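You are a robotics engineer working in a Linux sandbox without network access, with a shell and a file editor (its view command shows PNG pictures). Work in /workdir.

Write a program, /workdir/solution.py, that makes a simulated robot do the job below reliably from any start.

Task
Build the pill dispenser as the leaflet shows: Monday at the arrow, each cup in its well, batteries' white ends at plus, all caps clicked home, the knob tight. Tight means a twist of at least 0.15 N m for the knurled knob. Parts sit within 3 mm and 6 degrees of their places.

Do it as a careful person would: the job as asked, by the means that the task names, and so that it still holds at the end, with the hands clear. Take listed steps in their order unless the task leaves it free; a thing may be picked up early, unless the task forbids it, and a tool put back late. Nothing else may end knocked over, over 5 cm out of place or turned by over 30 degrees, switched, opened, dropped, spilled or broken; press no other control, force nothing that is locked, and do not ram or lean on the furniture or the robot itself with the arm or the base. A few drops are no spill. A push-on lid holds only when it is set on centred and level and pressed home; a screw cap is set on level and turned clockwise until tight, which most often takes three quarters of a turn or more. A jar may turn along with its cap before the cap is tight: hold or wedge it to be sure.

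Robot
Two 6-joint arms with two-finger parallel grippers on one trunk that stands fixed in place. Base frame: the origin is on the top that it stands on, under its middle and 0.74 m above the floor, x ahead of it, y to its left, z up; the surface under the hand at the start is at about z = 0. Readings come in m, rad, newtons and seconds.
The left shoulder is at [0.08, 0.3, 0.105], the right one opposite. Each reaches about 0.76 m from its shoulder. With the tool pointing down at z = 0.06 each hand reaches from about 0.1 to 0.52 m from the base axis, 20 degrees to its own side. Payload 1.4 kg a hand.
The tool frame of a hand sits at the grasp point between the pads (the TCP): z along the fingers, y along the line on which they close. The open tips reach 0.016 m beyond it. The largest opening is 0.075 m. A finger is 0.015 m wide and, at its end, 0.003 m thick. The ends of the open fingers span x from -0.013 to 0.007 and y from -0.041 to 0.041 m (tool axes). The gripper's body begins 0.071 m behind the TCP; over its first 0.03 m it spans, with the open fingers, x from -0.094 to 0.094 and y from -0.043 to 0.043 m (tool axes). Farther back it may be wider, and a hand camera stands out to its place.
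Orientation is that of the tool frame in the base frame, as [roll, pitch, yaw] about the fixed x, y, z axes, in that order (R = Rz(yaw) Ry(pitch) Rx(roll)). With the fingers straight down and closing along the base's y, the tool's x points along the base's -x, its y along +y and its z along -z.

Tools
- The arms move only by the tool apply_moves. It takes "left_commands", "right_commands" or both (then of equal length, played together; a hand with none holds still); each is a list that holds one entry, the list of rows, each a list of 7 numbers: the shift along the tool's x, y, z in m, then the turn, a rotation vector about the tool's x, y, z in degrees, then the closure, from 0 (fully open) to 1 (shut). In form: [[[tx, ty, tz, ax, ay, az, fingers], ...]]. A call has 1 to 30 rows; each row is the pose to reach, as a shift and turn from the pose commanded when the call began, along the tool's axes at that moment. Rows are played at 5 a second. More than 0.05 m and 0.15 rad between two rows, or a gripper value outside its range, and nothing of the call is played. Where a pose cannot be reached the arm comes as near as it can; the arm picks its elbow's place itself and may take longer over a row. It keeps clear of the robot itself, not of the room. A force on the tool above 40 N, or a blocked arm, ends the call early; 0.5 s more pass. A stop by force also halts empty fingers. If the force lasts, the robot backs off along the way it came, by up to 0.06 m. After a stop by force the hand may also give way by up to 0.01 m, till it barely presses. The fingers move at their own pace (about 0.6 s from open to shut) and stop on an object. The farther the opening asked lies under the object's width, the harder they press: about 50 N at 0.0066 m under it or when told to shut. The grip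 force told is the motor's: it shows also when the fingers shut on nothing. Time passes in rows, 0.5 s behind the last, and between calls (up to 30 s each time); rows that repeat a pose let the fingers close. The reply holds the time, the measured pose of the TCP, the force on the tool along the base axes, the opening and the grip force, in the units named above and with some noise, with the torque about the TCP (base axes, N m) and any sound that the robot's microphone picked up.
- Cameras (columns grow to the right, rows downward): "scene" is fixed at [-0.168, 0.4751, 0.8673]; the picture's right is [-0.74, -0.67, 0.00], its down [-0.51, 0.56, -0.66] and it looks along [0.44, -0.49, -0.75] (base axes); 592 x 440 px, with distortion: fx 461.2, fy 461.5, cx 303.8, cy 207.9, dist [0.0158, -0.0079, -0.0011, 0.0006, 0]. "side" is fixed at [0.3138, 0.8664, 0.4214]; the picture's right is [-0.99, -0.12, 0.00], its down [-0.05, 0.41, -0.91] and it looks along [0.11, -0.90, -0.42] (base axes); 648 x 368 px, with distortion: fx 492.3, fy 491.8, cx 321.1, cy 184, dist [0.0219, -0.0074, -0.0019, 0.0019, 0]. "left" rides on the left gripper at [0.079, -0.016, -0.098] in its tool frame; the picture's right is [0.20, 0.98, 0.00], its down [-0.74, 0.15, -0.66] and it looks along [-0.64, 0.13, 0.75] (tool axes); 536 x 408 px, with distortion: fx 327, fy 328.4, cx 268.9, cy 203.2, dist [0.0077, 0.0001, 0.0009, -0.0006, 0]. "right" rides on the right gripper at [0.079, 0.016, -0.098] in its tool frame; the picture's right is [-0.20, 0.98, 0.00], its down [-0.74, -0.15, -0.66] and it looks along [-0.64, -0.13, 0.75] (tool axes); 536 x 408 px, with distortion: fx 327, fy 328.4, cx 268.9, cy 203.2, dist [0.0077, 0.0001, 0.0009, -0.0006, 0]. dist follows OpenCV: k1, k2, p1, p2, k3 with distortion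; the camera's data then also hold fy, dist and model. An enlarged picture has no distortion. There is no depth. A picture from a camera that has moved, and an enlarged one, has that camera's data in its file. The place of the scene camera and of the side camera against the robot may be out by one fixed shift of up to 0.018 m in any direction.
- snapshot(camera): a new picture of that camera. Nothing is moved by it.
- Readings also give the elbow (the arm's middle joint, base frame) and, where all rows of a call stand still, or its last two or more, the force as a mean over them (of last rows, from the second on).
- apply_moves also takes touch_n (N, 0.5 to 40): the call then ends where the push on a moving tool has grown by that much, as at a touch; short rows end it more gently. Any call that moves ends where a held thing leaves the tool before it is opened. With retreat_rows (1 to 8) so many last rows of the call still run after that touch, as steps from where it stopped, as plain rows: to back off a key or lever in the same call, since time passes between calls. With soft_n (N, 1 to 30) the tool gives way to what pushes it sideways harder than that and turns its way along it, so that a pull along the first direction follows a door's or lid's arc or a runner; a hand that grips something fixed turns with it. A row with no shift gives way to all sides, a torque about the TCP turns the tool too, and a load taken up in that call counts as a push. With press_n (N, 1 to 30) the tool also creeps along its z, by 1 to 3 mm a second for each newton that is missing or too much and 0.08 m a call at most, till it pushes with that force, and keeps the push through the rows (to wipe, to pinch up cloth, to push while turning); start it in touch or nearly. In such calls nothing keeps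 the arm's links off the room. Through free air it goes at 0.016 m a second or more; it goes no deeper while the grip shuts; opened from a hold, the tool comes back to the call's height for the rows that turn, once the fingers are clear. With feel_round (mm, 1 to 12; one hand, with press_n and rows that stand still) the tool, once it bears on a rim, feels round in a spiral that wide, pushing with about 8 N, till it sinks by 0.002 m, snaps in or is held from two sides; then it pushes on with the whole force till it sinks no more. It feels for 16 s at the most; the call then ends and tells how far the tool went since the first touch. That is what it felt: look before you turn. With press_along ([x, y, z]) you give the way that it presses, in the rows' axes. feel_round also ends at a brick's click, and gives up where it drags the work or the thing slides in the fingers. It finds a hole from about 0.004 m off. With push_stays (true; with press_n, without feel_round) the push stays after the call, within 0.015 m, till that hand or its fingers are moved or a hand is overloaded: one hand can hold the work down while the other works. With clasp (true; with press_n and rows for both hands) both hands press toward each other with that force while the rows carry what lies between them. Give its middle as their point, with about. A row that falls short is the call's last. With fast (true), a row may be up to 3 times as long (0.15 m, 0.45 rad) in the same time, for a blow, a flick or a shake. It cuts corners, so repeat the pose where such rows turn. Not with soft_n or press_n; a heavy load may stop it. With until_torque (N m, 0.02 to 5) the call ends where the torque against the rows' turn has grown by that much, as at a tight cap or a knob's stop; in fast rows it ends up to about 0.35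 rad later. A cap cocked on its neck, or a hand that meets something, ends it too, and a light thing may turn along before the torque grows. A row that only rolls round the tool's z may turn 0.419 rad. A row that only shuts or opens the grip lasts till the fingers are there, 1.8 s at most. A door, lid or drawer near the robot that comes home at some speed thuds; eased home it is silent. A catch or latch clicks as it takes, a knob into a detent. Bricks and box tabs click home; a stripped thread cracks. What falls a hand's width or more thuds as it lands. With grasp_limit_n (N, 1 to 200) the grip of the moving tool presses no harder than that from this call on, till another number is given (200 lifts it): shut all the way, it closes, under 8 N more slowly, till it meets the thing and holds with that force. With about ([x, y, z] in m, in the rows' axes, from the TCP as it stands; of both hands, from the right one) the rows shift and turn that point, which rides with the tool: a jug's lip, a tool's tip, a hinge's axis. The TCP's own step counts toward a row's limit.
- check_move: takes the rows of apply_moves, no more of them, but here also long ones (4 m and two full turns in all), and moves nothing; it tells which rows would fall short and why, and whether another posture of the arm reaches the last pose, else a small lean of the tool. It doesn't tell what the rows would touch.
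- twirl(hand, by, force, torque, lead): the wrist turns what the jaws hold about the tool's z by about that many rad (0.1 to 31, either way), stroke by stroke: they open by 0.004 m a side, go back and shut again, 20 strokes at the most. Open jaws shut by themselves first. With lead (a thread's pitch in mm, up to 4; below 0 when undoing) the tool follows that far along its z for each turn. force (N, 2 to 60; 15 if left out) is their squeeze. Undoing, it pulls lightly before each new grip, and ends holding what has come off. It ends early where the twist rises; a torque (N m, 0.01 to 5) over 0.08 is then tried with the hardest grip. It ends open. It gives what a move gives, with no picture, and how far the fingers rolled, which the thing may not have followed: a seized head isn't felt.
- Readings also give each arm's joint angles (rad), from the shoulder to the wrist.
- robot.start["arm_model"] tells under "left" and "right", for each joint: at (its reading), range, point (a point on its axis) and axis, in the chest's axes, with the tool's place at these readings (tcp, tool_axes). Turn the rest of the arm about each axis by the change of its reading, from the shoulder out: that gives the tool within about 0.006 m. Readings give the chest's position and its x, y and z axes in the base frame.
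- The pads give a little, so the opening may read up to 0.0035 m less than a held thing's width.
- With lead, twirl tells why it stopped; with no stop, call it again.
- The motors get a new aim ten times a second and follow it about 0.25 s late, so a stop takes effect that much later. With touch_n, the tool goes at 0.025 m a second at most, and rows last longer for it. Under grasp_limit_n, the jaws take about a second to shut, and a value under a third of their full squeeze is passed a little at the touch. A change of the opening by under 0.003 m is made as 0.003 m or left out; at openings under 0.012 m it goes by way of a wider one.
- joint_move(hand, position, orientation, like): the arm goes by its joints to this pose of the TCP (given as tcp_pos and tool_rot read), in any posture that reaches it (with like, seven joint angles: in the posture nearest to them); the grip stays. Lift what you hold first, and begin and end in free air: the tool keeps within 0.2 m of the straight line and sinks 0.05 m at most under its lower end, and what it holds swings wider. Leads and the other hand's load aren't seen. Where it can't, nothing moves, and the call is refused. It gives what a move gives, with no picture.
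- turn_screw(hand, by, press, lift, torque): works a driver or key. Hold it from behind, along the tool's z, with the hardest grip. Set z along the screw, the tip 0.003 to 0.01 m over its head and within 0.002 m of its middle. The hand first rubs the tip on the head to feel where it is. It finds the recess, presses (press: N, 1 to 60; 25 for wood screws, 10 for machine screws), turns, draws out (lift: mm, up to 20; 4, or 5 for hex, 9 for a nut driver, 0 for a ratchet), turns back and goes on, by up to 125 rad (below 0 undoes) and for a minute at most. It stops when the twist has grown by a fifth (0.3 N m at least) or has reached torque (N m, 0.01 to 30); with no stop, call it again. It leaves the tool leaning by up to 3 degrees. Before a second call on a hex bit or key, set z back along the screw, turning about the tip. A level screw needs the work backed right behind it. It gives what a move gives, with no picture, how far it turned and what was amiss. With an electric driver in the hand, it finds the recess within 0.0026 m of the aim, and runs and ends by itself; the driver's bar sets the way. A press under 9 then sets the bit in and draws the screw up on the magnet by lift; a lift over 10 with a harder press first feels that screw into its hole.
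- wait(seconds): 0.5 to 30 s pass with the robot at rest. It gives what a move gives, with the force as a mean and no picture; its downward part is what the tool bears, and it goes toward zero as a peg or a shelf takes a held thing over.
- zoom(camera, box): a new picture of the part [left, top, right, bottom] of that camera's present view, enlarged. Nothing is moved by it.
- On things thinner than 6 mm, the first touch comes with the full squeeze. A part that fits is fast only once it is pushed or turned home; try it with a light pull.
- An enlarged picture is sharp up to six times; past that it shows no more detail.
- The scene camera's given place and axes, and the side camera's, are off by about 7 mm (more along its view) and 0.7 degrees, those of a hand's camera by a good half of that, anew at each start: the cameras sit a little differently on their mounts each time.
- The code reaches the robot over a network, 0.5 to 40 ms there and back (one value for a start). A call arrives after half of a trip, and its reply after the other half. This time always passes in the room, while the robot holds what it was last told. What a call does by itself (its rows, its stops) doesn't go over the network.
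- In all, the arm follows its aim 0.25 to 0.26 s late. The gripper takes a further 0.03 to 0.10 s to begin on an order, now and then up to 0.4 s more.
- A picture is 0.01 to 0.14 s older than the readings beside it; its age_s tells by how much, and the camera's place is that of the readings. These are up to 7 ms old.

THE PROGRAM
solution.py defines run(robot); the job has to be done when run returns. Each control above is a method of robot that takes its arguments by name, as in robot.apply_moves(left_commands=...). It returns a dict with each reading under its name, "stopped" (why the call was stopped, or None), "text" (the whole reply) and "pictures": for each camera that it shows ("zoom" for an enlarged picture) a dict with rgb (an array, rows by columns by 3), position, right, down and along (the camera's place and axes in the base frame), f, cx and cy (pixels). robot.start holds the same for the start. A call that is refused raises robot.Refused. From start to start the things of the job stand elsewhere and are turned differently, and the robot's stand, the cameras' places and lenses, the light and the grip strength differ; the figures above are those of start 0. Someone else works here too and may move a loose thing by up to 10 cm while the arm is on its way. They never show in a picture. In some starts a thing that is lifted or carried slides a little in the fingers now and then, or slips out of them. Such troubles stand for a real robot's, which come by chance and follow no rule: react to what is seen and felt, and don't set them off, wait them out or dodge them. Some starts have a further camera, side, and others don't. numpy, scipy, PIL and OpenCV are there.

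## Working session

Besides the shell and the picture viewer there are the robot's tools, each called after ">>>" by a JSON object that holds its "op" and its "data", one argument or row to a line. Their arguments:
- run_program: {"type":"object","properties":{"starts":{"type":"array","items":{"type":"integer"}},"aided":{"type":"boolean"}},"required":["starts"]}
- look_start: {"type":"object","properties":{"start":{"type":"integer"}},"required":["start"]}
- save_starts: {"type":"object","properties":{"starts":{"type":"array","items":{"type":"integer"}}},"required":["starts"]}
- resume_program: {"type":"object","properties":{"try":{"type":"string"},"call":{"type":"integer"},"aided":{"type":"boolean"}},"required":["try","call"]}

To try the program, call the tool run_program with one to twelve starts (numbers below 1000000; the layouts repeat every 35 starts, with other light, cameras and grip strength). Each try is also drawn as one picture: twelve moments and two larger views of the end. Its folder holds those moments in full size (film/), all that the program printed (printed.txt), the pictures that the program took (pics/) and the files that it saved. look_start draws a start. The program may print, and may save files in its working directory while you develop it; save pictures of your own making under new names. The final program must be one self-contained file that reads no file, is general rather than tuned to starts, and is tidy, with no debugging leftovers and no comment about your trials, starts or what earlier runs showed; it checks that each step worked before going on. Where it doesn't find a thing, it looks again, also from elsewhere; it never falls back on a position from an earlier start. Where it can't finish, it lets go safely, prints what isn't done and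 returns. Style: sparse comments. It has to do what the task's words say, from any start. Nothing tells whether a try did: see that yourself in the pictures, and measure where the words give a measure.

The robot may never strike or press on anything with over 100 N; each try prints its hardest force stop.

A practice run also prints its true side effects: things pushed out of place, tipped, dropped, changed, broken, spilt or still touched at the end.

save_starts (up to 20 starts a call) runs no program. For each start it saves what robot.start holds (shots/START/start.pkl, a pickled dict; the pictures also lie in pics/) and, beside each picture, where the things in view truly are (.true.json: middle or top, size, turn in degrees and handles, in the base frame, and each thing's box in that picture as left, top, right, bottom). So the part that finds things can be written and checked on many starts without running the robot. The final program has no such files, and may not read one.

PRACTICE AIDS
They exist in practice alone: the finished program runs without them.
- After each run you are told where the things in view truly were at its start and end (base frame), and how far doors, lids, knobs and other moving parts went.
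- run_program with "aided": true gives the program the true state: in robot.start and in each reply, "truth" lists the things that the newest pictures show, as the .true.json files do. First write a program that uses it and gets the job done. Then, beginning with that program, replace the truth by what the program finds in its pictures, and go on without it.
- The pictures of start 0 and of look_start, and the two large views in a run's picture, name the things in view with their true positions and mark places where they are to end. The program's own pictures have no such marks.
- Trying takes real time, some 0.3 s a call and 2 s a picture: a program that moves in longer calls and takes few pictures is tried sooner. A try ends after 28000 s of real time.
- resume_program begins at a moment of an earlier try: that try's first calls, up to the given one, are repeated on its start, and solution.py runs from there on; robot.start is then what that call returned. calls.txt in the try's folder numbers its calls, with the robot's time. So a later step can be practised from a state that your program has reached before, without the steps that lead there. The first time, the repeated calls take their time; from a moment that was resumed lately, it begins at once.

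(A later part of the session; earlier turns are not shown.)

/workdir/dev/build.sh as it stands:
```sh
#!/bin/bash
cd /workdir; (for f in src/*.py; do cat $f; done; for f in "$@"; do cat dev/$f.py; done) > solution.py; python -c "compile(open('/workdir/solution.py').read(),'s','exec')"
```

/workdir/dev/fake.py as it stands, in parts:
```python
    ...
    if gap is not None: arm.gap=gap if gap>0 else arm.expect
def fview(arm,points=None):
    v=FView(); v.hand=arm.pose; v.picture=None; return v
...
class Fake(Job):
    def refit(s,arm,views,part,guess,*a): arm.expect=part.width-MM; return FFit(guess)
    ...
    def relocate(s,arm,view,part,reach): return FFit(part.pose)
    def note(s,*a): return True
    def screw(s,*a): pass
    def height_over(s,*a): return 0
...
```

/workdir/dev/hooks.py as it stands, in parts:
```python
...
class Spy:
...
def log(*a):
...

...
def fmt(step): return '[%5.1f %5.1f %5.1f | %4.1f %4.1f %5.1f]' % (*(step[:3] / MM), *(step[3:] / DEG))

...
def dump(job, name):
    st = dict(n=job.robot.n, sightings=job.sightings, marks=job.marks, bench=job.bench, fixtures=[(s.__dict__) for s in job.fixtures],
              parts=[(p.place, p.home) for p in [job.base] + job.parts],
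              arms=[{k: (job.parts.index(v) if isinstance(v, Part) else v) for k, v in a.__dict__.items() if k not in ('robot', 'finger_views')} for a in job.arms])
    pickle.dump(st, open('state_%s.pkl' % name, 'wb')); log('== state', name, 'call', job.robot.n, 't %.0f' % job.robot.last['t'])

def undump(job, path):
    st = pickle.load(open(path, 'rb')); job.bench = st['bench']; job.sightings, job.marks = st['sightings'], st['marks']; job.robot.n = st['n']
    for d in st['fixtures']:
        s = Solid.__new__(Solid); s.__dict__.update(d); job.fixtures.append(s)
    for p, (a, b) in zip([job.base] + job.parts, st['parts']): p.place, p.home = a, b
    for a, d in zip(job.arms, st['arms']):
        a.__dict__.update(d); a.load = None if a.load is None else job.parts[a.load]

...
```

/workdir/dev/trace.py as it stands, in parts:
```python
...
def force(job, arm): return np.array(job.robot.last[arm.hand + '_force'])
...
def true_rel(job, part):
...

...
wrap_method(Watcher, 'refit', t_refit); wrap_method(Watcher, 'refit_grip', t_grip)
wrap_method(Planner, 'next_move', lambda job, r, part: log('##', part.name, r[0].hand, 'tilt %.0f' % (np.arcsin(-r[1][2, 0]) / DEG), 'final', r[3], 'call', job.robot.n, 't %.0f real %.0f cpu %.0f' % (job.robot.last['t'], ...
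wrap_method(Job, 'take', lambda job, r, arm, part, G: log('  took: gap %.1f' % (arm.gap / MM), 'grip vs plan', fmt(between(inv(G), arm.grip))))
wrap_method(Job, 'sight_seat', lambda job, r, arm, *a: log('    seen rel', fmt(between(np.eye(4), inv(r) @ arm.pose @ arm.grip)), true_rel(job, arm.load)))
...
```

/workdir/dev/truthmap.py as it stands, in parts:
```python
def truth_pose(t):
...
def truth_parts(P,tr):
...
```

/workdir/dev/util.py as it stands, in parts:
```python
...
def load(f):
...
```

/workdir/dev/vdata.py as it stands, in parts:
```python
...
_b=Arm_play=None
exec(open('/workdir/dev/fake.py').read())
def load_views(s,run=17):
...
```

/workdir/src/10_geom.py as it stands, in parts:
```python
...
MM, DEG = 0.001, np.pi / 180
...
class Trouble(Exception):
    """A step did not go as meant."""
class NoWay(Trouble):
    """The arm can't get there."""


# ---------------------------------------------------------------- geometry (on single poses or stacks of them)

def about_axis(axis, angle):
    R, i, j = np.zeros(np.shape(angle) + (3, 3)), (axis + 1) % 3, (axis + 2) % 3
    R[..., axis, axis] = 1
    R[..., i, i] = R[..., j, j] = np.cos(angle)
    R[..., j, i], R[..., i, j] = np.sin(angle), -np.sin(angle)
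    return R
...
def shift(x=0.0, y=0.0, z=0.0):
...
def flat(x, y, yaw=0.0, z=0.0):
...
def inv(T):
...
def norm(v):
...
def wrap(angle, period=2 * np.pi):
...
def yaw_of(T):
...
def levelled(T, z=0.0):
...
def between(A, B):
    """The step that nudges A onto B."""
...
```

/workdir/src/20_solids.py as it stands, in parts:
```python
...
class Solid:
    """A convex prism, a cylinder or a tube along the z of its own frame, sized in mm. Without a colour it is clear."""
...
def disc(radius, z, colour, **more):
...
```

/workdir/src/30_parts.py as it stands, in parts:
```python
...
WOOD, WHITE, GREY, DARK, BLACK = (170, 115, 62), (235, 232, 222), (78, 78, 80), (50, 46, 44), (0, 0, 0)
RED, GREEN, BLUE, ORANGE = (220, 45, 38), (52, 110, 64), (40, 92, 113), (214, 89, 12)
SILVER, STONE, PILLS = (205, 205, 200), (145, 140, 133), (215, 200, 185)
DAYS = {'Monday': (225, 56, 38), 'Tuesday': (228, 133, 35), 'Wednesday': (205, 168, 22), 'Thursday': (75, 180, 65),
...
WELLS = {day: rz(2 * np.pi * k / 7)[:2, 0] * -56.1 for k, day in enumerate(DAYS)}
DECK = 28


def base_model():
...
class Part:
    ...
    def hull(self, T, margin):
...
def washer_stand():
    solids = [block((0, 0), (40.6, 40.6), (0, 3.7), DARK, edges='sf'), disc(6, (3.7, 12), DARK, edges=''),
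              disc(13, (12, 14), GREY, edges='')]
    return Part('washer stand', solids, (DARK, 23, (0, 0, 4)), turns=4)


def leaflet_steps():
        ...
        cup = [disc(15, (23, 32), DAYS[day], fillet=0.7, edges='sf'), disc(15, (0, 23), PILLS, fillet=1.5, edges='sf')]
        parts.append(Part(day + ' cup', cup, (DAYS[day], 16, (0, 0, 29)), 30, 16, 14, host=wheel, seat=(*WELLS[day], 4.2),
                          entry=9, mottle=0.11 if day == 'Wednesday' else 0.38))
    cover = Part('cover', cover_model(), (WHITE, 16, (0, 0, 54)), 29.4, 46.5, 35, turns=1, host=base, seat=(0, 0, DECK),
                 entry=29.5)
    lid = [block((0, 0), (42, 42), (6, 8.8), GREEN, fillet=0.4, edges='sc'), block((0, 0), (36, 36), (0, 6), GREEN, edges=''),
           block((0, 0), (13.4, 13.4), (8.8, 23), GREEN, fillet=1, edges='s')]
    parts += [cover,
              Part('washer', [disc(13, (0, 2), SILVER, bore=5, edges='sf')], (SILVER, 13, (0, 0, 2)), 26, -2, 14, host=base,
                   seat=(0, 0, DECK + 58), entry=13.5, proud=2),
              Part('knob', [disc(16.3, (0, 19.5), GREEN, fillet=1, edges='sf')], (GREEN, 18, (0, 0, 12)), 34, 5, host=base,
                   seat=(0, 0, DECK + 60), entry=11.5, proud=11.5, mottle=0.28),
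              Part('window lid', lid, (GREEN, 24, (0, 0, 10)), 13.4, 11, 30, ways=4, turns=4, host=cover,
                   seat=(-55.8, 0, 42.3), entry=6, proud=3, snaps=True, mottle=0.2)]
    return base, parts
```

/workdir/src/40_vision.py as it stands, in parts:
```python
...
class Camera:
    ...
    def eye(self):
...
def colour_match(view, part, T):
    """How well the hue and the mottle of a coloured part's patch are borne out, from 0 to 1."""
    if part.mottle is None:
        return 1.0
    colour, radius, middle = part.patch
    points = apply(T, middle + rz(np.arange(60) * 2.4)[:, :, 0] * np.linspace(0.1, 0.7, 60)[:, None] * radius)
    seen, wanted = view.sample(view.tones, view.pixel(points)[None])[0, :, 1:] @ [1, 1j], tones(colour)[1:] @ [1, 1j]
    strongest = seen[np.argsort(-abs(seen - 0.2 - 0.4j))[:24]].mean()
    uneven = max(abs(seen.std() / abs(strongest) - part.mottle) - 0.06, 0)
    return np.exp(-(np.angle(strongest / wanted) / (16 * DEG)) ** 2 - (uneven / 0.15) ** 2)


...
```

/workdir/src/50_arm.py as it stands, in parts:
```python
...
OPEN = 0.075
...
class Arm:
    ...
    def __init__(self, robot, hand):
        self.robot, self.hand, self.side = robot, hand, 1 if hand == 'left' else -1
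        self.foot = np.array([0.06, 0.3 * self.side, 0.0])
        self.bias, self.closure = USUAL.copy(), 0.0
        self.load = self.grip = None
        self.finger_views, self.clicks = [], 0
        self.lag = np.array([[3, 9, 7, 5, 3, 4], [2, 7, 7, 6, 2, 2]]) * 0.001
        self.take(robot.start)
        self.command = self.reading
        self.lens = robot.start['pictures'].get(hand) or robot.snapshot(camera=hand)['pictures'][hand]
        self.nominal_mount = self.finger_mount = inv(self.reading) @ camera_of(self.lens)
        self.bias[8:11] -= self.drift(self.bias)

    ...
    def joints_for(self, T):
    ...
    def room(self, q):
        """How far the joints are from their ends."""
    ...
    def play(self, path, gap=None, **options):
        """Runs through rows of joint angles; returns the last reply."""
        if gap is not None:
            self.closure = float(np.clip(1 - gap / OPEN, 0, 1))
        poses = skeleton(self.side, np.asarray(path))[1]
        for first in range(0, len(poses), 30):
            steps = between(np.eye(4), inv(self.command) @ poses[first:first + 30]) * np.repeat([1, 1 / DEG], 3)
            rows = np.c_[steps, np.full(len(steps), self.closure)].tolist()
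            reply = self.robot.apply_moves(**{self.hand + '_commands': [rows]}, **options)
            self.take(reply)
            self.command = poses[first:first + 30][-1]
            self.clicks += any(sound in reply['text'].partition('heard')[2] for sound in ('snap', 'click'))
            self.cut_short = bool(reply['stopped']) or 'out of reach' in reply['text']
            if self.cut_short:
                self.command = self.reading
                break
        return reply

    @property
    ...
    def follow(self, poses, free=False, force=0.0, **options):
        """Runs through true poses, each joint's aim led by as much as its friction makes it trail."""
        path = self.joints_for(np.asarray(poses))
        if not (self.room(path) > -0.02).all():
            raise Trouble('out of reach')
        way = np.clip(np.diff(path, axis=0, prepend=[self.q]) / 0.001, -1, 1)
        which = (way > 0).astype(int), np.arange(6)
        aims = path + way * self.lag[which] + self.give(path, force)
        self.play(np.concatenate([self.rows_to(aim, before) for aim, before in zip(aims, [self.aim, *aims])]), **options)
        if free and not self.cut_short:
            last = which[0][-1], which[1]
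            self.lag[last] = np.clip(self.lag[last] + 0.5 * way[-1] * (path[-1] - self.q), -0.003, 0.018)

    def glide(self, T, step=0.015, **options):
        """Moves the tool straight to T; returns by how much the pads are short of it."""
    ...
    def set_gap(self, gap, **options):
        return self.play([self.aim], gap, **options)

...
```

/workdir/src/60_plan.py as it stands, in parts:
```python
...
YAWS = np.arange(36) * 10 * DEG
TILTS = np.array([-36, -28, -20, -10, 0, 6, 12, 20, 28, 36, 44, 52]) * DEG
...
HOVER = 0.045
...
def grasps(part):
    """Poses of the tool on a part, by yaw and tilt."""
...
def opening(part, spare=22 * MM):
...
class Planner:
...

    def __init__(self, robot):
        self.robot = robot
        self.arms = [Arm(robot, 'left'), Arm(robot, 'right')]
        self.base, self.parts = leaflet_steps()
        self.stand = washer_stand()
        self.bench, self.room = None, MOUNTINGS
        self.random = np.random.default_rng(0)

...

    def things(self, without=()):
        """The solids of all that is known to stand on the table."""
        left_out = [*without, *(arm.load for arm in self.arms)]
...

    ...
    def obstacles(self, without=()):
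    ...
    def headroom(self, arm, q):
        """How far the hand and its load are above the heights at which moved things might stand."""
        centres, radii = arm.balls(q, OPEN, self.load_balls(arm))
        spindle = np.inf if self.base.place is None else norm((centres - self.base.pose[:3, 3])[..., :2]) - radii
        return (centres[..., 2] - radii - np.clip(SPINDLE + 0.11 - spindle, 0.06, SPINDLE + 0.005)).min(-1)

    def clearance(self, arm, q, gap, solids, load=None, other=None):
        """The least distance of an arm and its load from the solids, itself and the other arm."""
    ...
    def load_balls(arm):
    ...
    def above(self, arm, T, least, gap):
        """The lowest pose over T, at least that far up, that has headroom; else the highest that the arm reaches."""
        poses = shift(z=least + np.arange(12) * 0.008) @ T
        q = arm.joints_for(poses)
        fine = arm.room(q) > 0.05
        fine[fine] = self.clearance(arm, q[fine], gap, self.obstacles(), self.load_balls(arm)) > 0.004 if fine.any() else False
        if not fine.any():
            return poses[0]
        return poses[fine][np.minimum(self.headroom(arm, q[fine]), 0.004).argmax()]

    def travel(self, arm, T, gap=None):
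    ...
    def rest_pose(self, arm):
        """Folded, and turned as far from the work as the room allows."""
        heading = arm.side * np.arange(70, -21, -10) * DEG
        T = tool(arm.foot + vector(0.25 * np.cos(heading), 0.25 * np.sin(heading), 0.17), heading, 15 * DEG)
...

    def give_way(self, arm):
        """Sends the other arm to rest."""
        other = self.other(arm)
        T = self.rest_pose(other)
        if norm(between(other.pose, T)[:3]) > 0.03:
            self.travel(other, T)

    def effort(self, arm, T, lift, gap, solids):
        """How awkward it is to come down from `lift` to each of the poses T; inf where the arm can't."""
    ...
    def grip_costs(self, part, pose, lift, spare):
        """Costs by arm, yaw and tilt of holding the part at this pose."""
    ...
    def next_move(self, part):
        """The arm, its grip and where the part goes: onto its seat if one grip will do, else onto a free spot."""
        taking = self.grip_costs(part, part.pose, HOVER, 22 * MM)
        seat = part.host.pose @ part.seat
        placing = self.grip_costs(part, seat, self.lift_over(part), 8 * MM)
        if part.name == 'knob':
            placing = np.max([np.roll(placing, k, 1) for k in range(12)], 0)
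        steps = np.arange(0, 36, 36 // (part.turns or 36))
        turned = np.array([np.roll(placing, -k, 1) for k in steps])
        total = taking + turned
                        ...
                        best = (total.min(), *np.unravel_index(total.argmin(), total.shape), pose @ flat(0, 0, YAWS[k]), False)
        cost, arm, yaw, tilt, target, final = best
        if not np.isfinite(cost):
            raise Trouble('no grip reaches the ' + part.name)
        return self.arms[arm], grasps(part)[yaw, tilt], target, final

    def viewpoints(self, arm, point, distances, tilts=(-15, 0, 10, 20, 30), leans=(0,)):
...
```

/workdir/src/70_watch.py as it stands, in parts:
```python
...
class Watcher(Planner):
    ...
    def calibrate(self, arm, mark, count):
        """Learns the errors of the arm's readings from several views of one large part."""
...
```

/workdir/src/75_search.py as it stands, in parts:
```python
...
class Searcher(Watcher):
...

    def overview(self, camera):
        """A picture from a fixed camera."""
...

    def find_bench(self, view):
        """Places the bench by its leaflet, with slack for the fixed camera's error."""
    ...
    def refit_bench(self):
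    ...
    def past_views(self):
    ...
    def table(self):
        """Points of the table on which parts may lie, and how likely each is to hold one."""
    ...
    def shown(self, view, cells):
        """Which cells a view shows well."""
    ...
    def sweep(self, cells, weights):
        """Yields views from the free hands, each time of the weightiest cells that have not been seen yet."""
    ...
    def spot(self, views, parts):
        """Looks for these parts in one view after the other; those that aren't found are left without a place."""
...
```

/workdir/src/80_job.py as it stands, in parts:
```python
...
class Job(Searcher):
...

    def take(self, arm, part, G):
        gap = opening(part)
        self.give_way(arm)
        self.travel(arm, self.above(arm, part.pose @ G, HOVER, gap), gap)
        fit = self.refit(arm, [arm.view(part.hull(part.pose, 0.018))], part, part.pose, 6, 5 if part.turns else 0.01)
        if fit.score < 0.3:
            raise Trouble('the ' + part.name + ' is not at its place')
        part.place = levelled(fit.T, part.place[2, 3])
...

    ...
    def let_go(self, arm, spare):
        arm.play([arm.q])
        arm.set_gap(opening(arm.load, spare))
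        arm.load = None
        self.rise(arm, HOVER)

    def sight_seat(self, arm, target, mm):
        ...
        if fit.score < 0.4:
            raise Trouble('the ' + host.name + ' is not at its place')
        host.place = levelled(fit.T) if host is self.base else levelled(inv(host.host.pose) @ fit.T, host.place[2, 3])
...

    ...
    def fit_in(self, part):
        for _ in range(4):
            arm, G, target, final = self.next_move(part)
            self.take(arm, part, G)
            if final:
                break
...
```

View /workdir/v/a.png

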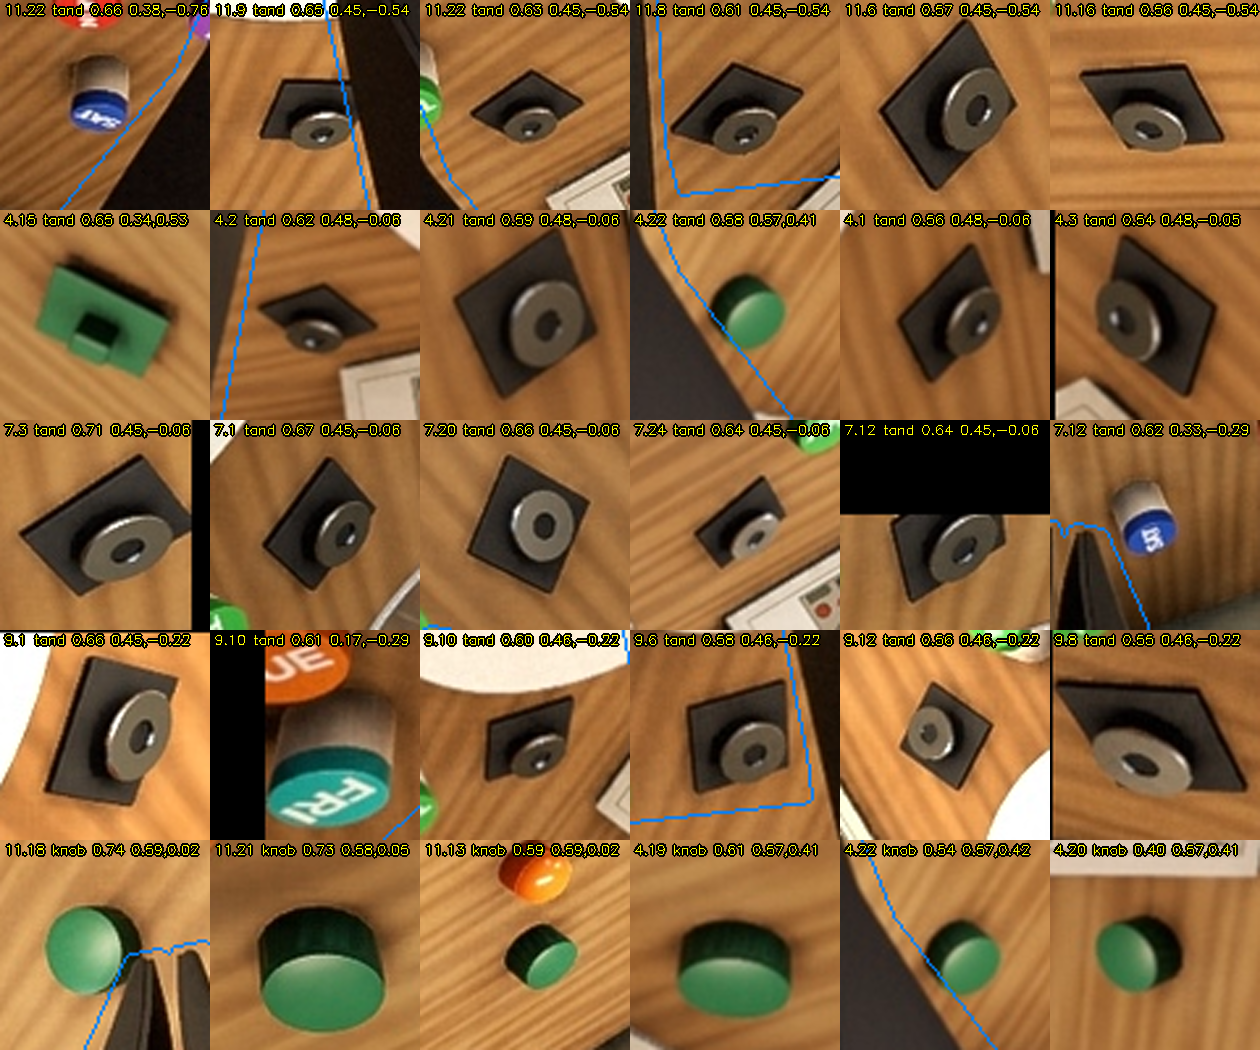

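```bash
cd /workdir && python - <<'E'
def sub(f,a,b,n=1):
    s=open(f).read(); assert a in s,(f,a); open(f,'w').write(s.replace(a,b) if n==0 else s.replace(a,b,n))
sub('src/40_vision.py',"""of a coloured part's patch are borne out, from 0 to 1.\"\"\"
    if part.mottle is None:
        return 1.0
""","""of a part's patch are borne out, from 0 to 1.\"\"\"
""")
sub('src/40_vision.py',"""    strongest = seen[""","""    if part.mottle is None:
        return np.exp(-(max(abs(seen - wanted).mean() - 0.17, 0) / 0.15) ** 2) if part.radius < 0.06 else 1.0
    strongest = seen[""")
sub('src/30_parts.py',"""SILVER, STONE, PILLS = (205, 205, 200), (145, 140, 133), (215, 200, 185)""","""SILVER, STEEL, STONE, PILLS = (205, 205, 200), (118, 110, 100), (145, 140, 133), (215, 200, 185)""")
sub('src/30_parts.py',"disc(13, (12, 14), GREY, edges='')]","disc(13, (12, 14), STEEL, bore=4.5, edges='s')]")
sub('src/30_parts.py',"[disc(13, (0, 2), SILVER, bore=5, edges='sf')], (SILVER, 13","[disc(13, (0, 2), STEEL, bore=4.5, edges='sf')], (STEEL, 13")
sub('src/30_parts.py',"disc(6, (3.7, 12), DARK, edges='')","disc(4, (3.7, 12), DARK, edges='')")
E
export OMP_NUM_THREADS=1 OPENBLAS_NUM_THREADS=1; python dev/t4.py 3 4 7 9 > /tmp/a.txt 2>&1 & python dev/t4.py 11 18 19 26 > /tmp/b.txt 2>&1; wait; cat /tmp/a.txt /tmp/b.txt | sed 's/|/\n/g' | grep -E "views|hatc|stan|!!!|MISS|knob" | tr '\n' '|' | sed 's/|\([0-9]\)/\n\1/g'
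```

```text
3 views 39 49s batt 0.87 4 | hatc 0.75 f0.39 2 | knob 0.47 -1 | stan 0.74 f0.45 0
4 views 20 33s batt 0.59 3 | hatc 0.57 4 | knob 0.61 -1 | stan 0.53 3
7 views 15 21s batt 0.79 5 | hatc 0.53 3 | knob 0.70 f0.39 -1 | stan 0.71 f0.35 1
9 views 22 30s batt 0.92 4 | hatc 0.65 4 | knob 0.64 -1 | stan 0.63 2
11 views 25 36s batt 0.91 4 | hatc 0.79 f0.42 3 | knob 0.74 f0.73 -1 | stan 0.70 f0.34 12
18 views 27 43s batt 0.77 3 | hatc 0.70 2 | knob 0.53 f0.34 -1 | stan 0.64 20
19 views 20 31s batt 0.89 3 | hatc 0.69 f0.36 6 | knob 0.64 8 | stan 0.71 -1
26 views 26 44s batt 0.82 5 | hatc 0.81 f0.36 5 | knob 0.68 f0.49 -1 | stan 0.72 f0.38 3|
```

```bash
cd /workdir && python - <<'E'
def sub(f,a,b,n=1):
    s=open(f).read(); assert a in s,(f,a); open(f,'w').write(s.replace(a,b) if n==0 else s.replace(a,b,n))
sub('src/10_geom.py','''    """The arm can't get there."""
''','''    """The arm can't get there."""


class Lost(Trouble):
    """A part is not where it was."""

    def __init__(self, part):
        super().__init__(f'the {part.name} is not where it was')
        self.part = part
''')
sub('src/60_plan.py',"spindle = np.inf if self.base.place is None","spindle = 0 if self.base.place is None")
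sub('src/60_plan.py','''        """The lowest pose over T, at least that far up, that has headroom; else the highest that the arm reaches."""
        poses = shift(z=least + np.arange(12) * 0.008) @ T
        q = arm.joints_for(poses)
        fine = arm.room(q) > 0.05
        fine[fine] = self.clearance(arm, q[fine], gap, self.obstacles(), self.load_balls(arm)) > 0.004 if fine.any() else False
        if not fine.any():
            return poses[0]
        return poses[fine][np.minimum(self.headroom(arm, q[fine]), 0.004).argmax()]
''','''        """The lowest pose over T, at least that far up, that has headroom; else the best that the arm reaches."""
        heights = least + np.arange(-4, 12) * 0.008
        poses = shift(z=heights) @ T
        q = arm.joints_for(poses)
        fine = arm.room(q) > 0.03
        if not fine.any():
            raise NoWay('out of reach')
        heights, poses, q = heights[fine], poses[fine], q[fine]
        clear = self.clearance(arm, q, gap, self.obstacles(), self.load_balls(arm))
        merit = 10 * np.minimum(heights, least) + 4 * np.minimum(clear, 0.004) + np.minimum(self.headroom(arm, q), 0.004)
        return poses[merit.argmax()]
''')
sub('src/60_plan.py','''        taking = self.grip_costs(part, part.pose, HOVER, 22 * MM)
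''','''        holder = self.holder(part)
        if holder:
            taking = np.full((2, len(YAWS), len(TILTS)), np.inf)
            taking[holder.choice] = 0
        else:
            taking = self.grip_costs(part, part.pose, HOVER, 22 * MM)
''')
sub('src/60_plan.py','''            placing = np.max([np.roll(placing, k, 1) for k in range(12)], 0)
''','''            placing = np.max([np.roll(placing, k, 1) for k in range(-3, 4)], 0) + np.where(TILTS == 0, 0, np.inf)
''')
sub('src/60_plan.py','''        cost, arm, yaw, tilt, target, final = best
        if not np.isfinite(cost):
            raise Trouble('no grip reaches the ' + part.name)
        return self.arms[arm], grasps(part)[yaw, tilt], target, final
''','''        cost, *choice, target, final = best
        if not np.isfinite(cost):
            raise NoWay('no grip reaches the ' + part.name)
        return tuple(choice), target, final
''')
sub('src/60_plan.py','''    def things(self''','''    def holder(self, part):
        return next((arm for arm in self.arms if arm.load is part), None)

    def things(self''')
sub('src/50_arm.py',"self.load = self.grip = None","self.load = self.grip = self.choice = None")
sub('src/50_arm.py',"raise Trouble('out of reach')","raise NoWay('out of reach')")
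sub('src/50_arm.py','''        for first in range(0, len(poses), 30):
            steps = between(np.eye(4), inv(self.command) @ poses[first:first + 30]) * np.repeat([1, 1 / DEG], 3)
            rows = np.c_[steps, np.full(len(steps), self.closure)].tolist()
            reply = self.robot.apply_moves(**{self.hand + '_commands': [rows]}, **options)
            self.take(reply)
            self.command = poses[first:first + 30][-1]
            self.clicks += any(sound in reply['text'].partition('heard')[2] for sound in ('snap', 'click'))
            self.cut_short = bool(reply['stopped']) or 'out of reach' in reply['text']
            if self.cut_short:
                self.command = self.reading
                break
        return reply
''','''        for batch in np.split(poses, range(30, len(poses), 30)):
            steps = between(np.eye(4), inv(self.command) @ batch) * np.repeat([1, 1 / DEG], 3)
            rows = np.c_[steps, np.full(len(steps), self.closure)].tolist()
            reply = self.robot.apply_moves(**{self.hand + '_commands': [rows]}, **options)
            self.take(reply)
            self.clicks += any(sound in reply['text'].partition('heard')[2] for sound in ('snap', 'click'))
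            self.cut_short = bool(reply['stopped']) or 'out of reach' in reply['text']
            self.command = self.reading if self.cut_short else batch[-1]
            if self.load and self.gap < self.load.width - 6 * MM:
                part, self.load = self.load, None
                part.place = levelled(self.pose @ self.grip)
                raise Lost(part)
            if self.cut_short:
                break
''')
sub('src/50_arm.py','"""Runs through rows of joint angles; returns the last reply."""','"""Runs through rows of joint angles."""')
sub('src/50_arm.py',"        return self.play([self.aim], gap, **options)","        self.play([self.aim], gap, **options)")
s=open('src/75_search.py').read()
s+='''
    def find(self, part):
        """Looks for one part, first round its last place."""
        cells, weights = self.table()
        if part.place is not None:
            weights = 0.1 * weights + (norm(cells - part.place[:3, 3]) < 0.12 + part.radius / 2)
        overviews = map(self.overview, self.fixed_cameras if part is self.base else ())
        target = self.stand if part.name == 'washer' else part
        target.place = part.place = None
        self.spot(itertools.chain(overviews, self.sweep(cells, weights)), [target])
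        if target.place is None:
            raise Trouble(f'the {part.name} is not to be found')
        part.place = target.place @ shift(z=STAND * (target is self.stand))

    def survey(self):
        """Finds the bench and the base, learns the arms' errors there, and finds the parts."""
        for camera in self.fixed_cameras * 2:
            if self.bench is None:
                self.find_bench(self.overview(camera))
            for arm in self.arms:
                self.rest(arm)
        if self.bench is None:
            raise Trouble('the leaflet is not to be found')
        self.find(self.base)
        for arm in self.arms:
            self.calibrate(arm, self.base, 6)
        views, (cells, weights) = list(self.past_views()), self.table()
        for view in views:
            weights = weights * (1 - 0.7 * self.shown(view, cells))
        washer = next(part for part in self.parts if part.name == 'washer')
        self.spot(itertools.chain(views, self.sweep(cells, weights)), [self.stand if p is washer else p for p in self.parts])
        if self.stand.place is not None:
            washer.place = self.stand.place @ shift(z=STAND)
        self.refit_bench()
'''
s=s.replace('''    def overview(self''','''    def __init__(self, robot):
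        super().__init__(robot)
        self.fixed_cameras = [camera for camera in ('scene', 'side') if camera in robot.start['pictures']]

    def overview(self''')
open('src/75_search.py','w').write(s)
sub('src/30_parts.py',"DECK = 28\n","DECK = 28\nSTAND = 12 * MM\n")
sub('src/60_plan.py','''    def give_way(self, arm):
        """Sends the other arm to rest."""
        other = self.other(arm)
        T = self.rest_pose(other)
        if norm(between(other.pose, T)[:3]) > 0.03:
            self.travel(other, T)
''','''    def rest(self, arm):
        T = self.rest_pose(arm)
        if norm(between(arm.pose, T)[:3]) > 0.03:
            self.travel(arm, T)

    def give_way(self, arm):
        self.rest(self.other(arm))
''')
sub('src/60_plan.py',"heading = arm.side * np.arange(70, -21, -10) * DEG","heading = arm.side * np.arange(0 if self.bench is None else 70, -21, -10) * DEG")

sub('src/80_job.py','''    def take(self, arm, part, G):
        gap = opening(part)
''','''    def take(self, arm, part):
        gap, G = opening(part), grasps(part)[arm.choice[1:]]
''')
sub('src/80_job.py',"""        if fit.score < 0.3:
            raise Trouble('the ' + part.name + ' is not at its place')""","""        if fit.score < 0.3:
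            raise Lost(part)""")
sub('src/80_job.py',"raise Trouble('the ' + host.name + ' is not at its place')","raise Lost(self.base)")
sub('src/80_job.py',"""        arm.set_gap(opening(arm.load, spare))
        arm.load = None
""","""        part, arm.load = arm.load, None
        arm.set_gap(opening(part, spare))
""")
sub('src/80_job.py',"""            arm, G, target, final = self.next_move(part)
            self.take(arm, part, G)
""","""            choice, target, final = self.next_move(part)
            arm = self.arms[choice[0]]
            if arm.load is None:
                arm.choice = choice
                self.take(arm, part)
""")
sub('dev/trace.py',"r[0].hand, 'tilt %.0f' % (np.arcsin(-r[1][2, 0]) / DEG), 'final', r[3]","job.arms[r[0][0]].hand, 'tilt %.0f' % (TILTS[r[0][2]] / DEG), 'final', r[2]")
sub('dev/trace.py',"lambda job, r, arm, part, G: log('  took: gap %.1f' % (arm.gap / MM), 'grip vs plan', fmt(between(inv(G), arm.grip)))","lambda job, r, arm, part: log('  took: gap %.1f' % (arm.gap / MM), 'grip vs plan', fmt(between(inv(grasps(part)[arm.choice[1:]]), arm.grip)))")
sub('dev/hooks.py',"fixtures=[(s.__dict__) for s in job.fixtures],","room=[(s.__dict__) for s in job.room], stand=job.stand.place,")
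sub('dev/hooks.py',"""    for d in st['fixtures']:
        s = Solid.__new__(Solid); s.__dict__.update(d); job.fixtures.append(s)
""","""    job.room = []; job.stand.place = st['stand']
    for d in st['room']:
        s = Solid.__new__(Solid); s.__dict__.update(d); job.room.append(s)
""")
sub('dev/fake.py',"def fview(","def fview(")
E
cat > dev/x9.py <<'E'

def report(job):
    log('bench', job.bench[:2, 3] / MM, yaw_of(job.bench) / DEG, 'views', len(job.album), 'misfit', job.misfit.max(), len(job.marks))
    tr = truth_parts(job, job.robot.start['truth'])
    for p in [job.base] + job.parts:
        c = [truth_pose(t) for q, t in tr if q.name == p.name]
        log('  ', p.name, None if p.place is None else fmt(min((between(T, p.place) for T in c), key=lambda d: norm(d[:3]))) if c else p.place[:2, 3])

def screw(job, arm, seat):
    dump(job, 'knob')
    for k in range(3):
        r = job.robot.twirl(hand=arm.hand, by=6.3, force=15, torque=0.2, lead=1.25)
        arm.take(r); arm.command = arm.reading; arm.closure = 1 - arm.gap / OPEN
        log('twirl', fmt(between(seat, arm.pose @ arm.grip)), arm.q, arm.gap)
        v = arm.view(arm.load.hull(seat, 0.03)); cv2.imwrite('tw_%d.jpg' % k, v.rgb[:, :, ::-1])
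        if 'twist' in r['text']: break
Job.screw = screw

def run(robot):
    robot = Spy(robot); job = Job(robot)
    if RESUME: undump(job, RESUME); [a.take(robot.start) for a in job.arms]
    else: job.survey(); report(job); dump(job, 'survey')
    for k, part in enumerate(job.parts):
        if part.home or k not in WHICH: continue
        for attempt in range(3):
            try: arm, seat = job.fit_in(part); break
            except Lost as e: log('!!', e); job.find(e.part)
        view = arm.view(part.hull(part.pose, 0.02))
        fit = job.refit(arm, [view], part, seat, 1.5, 2 if part.turns else 0.01)
        log('  done', true_rel(job, part)); dump(job, str(k))
RESUME = None; WHICH = [4, 12, 13, 14, 15]
E
export OMP_NUM_THREADS=1 OPENBLAS_NUM_THREADS=1; python dev/fake.py $(seq 0 17) > /tmp/a.txt 2>&1 & python dev/fake.py $(seq 18 34) > /tmp/b.txt 2>&1; wait; cat /tmp/a.txt /tmp/b.txt
```

```text
Traceback (most recent call last):
  File "/workdir/dev/fake.py", line 47, in <module>
    for a in P.arms: attempt('cal'+a.hand[0],lambda:P.calibrate(a,P.base,6))
                     ~~~~~~~^^^^^^^^^^^^^^^^^^^^^^^^^^^^^^^^^^^^^^^^^^^^^^^^
  File "/workdir/dev/fake.py", line 37, in attempt
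    try: f()
         ~^^
  File "/workdir/dev/fake.py", line 47, in <lambda>
    for a in P.arms: attempt('cal'+a.hand[0],lambda:P.calibrate(a,P.base,6))
                                                    ~~~~~~~~~~~^^^^^^^^^^^^
  File "/workdir/src/70_watch.py", line 76, in calibrate
    view = self.without_arms(arm.view_of(picture))
  File "/workdir/src/70_watch.py", line 20, in without_arms
    if view.depth(centre) > 0.15:
       ^^^^^^^^^^
AttributeError: 'FView' object has no attribute 'depth'
Traceback (most recent call last):
  File "/workdir/dev/fake.py", line 47, in <module>
    for a in P.arms: attempt('cal'+a.hand[0],lambda:P.calibrate(a,P.base,6))
                     ~~~~~~~^^^^^^^^^^^^^^^^^^^^^^^^^^^^^^^^^^^^^^^^^^^^^^^^
  File "/workdir/dev/fake.py", line 37, in attempt
    try: f()
         ~^^
  File "/workdir/dev/fake.py", line 47, in <lambda>
    for a in P.arms: attempt('cal'+a.hand[0],lambda:P.calibrate(a,P.base,6))
                                                    ~~~~~~~~~~~^^^^^^^^^^^^
  File "/workdir/src/70_watch.py", line 76, in calibrate
    view = self.without_arms(arm.view_of(picture))
  File "/workdir/src/70_watch.py", line 20, in without_arms
    if view.depth(centre) > 0.15:
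       ^^^^^^^^^^
AttributeError: 'FView' object has no attribute 'depth'
```

```bash
cd /workdir && sed -i 's/    def note(s,\*a): return True/    def note(s,*a): return True\n    def without_arms(s,v): return v/' dev/fake.py; export OMP_NUM_THREADS=1 OPENBLAS_NUM_THREADS=1; python dev/fake.py $(seq 0 17) > /tmp/a.txt 2>&1 & python dev/fake.py $(seq 18 34) > /tmp/b.txt 2>&1; wait; cat /tmp/a.txt /tmp/b.txt | cut -c1-220; dev/build.sh hooks trace x9
```

```text
0 9s rows 1433 calls 441 knob: no grip reaches the knob fit_in>next_move
1 7s rows 1229 calls 418 knob: no grip reaches the knob fit_in>next_move
2 8s rows 1358 calls 442 knob: no grip reaches the knob fit_in>next_move
3 6s rows 1342 calls 452 
4 10s rows 1210 calls 370 battery: no grip reaches the battery fit_in>next_move; knob: no grip reaches the knob fit_in>next_move
5 13s rows 1426 calls 432 
6 6s rows 1281 calls 397 knob: no grip reaches the knob fit_in>next_move
7 9s rows 1255 calls 396 battery: no grip reaches the battery fit_in>next_move; knob: no grip reaches the knob fit_in>next_move
8 6s rows 1291 calls 419 knob: no grip reaches the knob fit_in>next_move
9 9s rows 1326 calls 396 battery: no grip reaches the battery hatch fit_in>next_move; knob: no grip reaches the knob fit_in>next_move
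10 7s rows 1324 calls 417 knob: no grip reaches the knob fit_in>next_move
11 10s rows 1297 calls 430 battery: no grip reaches the battery fit_in>next_move
12 5s rows 1252 calls 417 knob: no grip reaches the knob fit_in>next_move
13 4s rows 1263 calls 417 knob: no grip reaches the knob fit_in>next_move
14 5s rows 1400 calls 435 
15 11s rows 1439 calls 456 
16 4s rows 1330 calls 403 knob: no grip reaches the knob fit_in>next_move
17 8s rows 1497 calls 457 
18 9s rows 1420 calls 414 battery: no grip reaches the battery fit_in>next_move
19 5s rows 1244 calls 396 knob: no grip reaches the knob fit_in>next_move
20 8s rows 1458 calls 444 knob: no grip reaches the knob fit_in>next_move
21 10s rows 1399 calls 433 
22 7s rows 1278 calls 395 knob: no grip reaches the knob fit_in>next_move
23 8s rows 1172 calls 392 knob: no grip reaches the knob fit_in>next_move
24 9s rows 1527 calls 458 
25 6s rows 1226 calls 418 knob: no grip reaches the knob fit_in>next_move
26 6s rows 1568 calls 437 
27 7s rows 1441 calls 423 knob: no grip reaches the knob fit_in>next_move
28 6s rows 1247 calls 418 knob: no grip reaches the knob fit_in>next_move
29 9s rows 1623 calls 464 
30 8s rows 1490 calls 438 
31 6s rows 1336 calls 399 knob: no grip reaches the knob fit_in>next_move
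32 7s rows 1391 calls 421 knob: no grip reaches the knob fit_in>next_move
33 9s rows 1408 calls 457 
34 4s rows 1223 calls 399 knob: no grip reaches the knob fit_in>next_move
```

```bash
cd /workdir && python - <<'E'
def sub(f,a,b,n=1):
    s=open(f).read(); assert a in s,(f,a); open(f,'w').write(s.replace(a,b) if n==0 else s.replace(a,b,n))
sub('src/60_plan.py'," + np.where(TILTS == 0, 0, np.inf)","")
s=open('dev/x9.py').read()
a=s.index('def screw'); b=s.index('Job.screw')
s=s[:a]+'''def screw(self, arm, seat):
    dump(self, 'knob'); self.seat0 = seat
    part = arm.load
    around = lambda T, turns: seat @ flat(0, 0, turns) @ inv(seat) @ T
    middle, turns = seat @ shift(z=0.003) @ inv(arm.grip), np.arange(-10, 11) * 0.11
    fine = np.isfinite(self.effort(arm, around(middle, turns), 0.01, opening(part, 12 * MM), self.obstacles()))
    low, high = 10 - np.argmin(np.r_[fine[10::-1], False]) + 1, 10 + np.argmin(np.r_[fine[10:], False]) - 1
    log('range', turns[low] / DEG, turns[high] / DEG)
    at, total = 10, 0
    for k in range(14):
        height = self.height_over(arm, seat); y0 = yaw_of(inv(seat) @ arm.pose)
        arm.follow(shift(z=height - 0.003) @ around(middle, turns[low:at][::-1]), force=3, until_torque=0.2)
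        total += wrap(yaw_of(inv(seat) @ arm.pose) - y0)
        log('stroke', k, 'total %.0f' % (total / DEG), 'h %.1f' % (height / MM), fmt(between(seat, arm.pose @ arm.grip)), force(self, arm), self.robot.last[arm.hand + '_torque'], arm.cut_short)
        stop = arm.cut_short
        arm.play([arm.q]); arm.load = None; arm.set_gap(opening(part, 12 * MM))
        v = arm.view(part.hull(seat, 0.03)); cv2.imwrite('tw_%d.jpg' % k, v.rgb[:, :, ::-1])
        log('   truth', [(t['name'], t['centre'], t['yaw']) for t in self.robot.truth if any(w in t['name'] for w in ('knob', 'base', 'cover'))])
        if stop: arm.load = part; break
        arm.follow(around(middle, turns[low:high + 1]), free=True); arm.glide(around(middle, turns[high]), free=True)
        arm.set_gap(0, grasp_limit_n=part.squeeze); arm.load = part; at = high
'''+s[b:]
open('dev/x9.py','w').write(s)
E
export OMP_NUM_THREADS=1 OPENBLAS_NUM_THREADS=1; python dev/fake.py 0 1 2 6 8 10 > /tmp/a.txt 2>&1 & python dev/fake.py 12 16 20 27 31 32 > /tmp/b.txt 2>&1; wait; cat /tmp/a.txt /tmp/b.txt | cut -c1-220; dev/build.sh hooks trace x9
```

```text
0 13s rows 1525 calls 460 
1 8s rows 1288 calls 435 
2 8s rows 1401 calls 459 
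6 5s rows 1374 calls 416 
8 5s rows 1332 calls 436 
10 7s rows 1410 calls 436 
12 7s rows 1292 calls 434 
16 5s rows 1398 calls 421 
20 8s rows 1521 calls 462 
27 5s rows 1510 calls 441 
31 5s rows 1398 calls 417 
32 7s rows 1465 calls 439 
```

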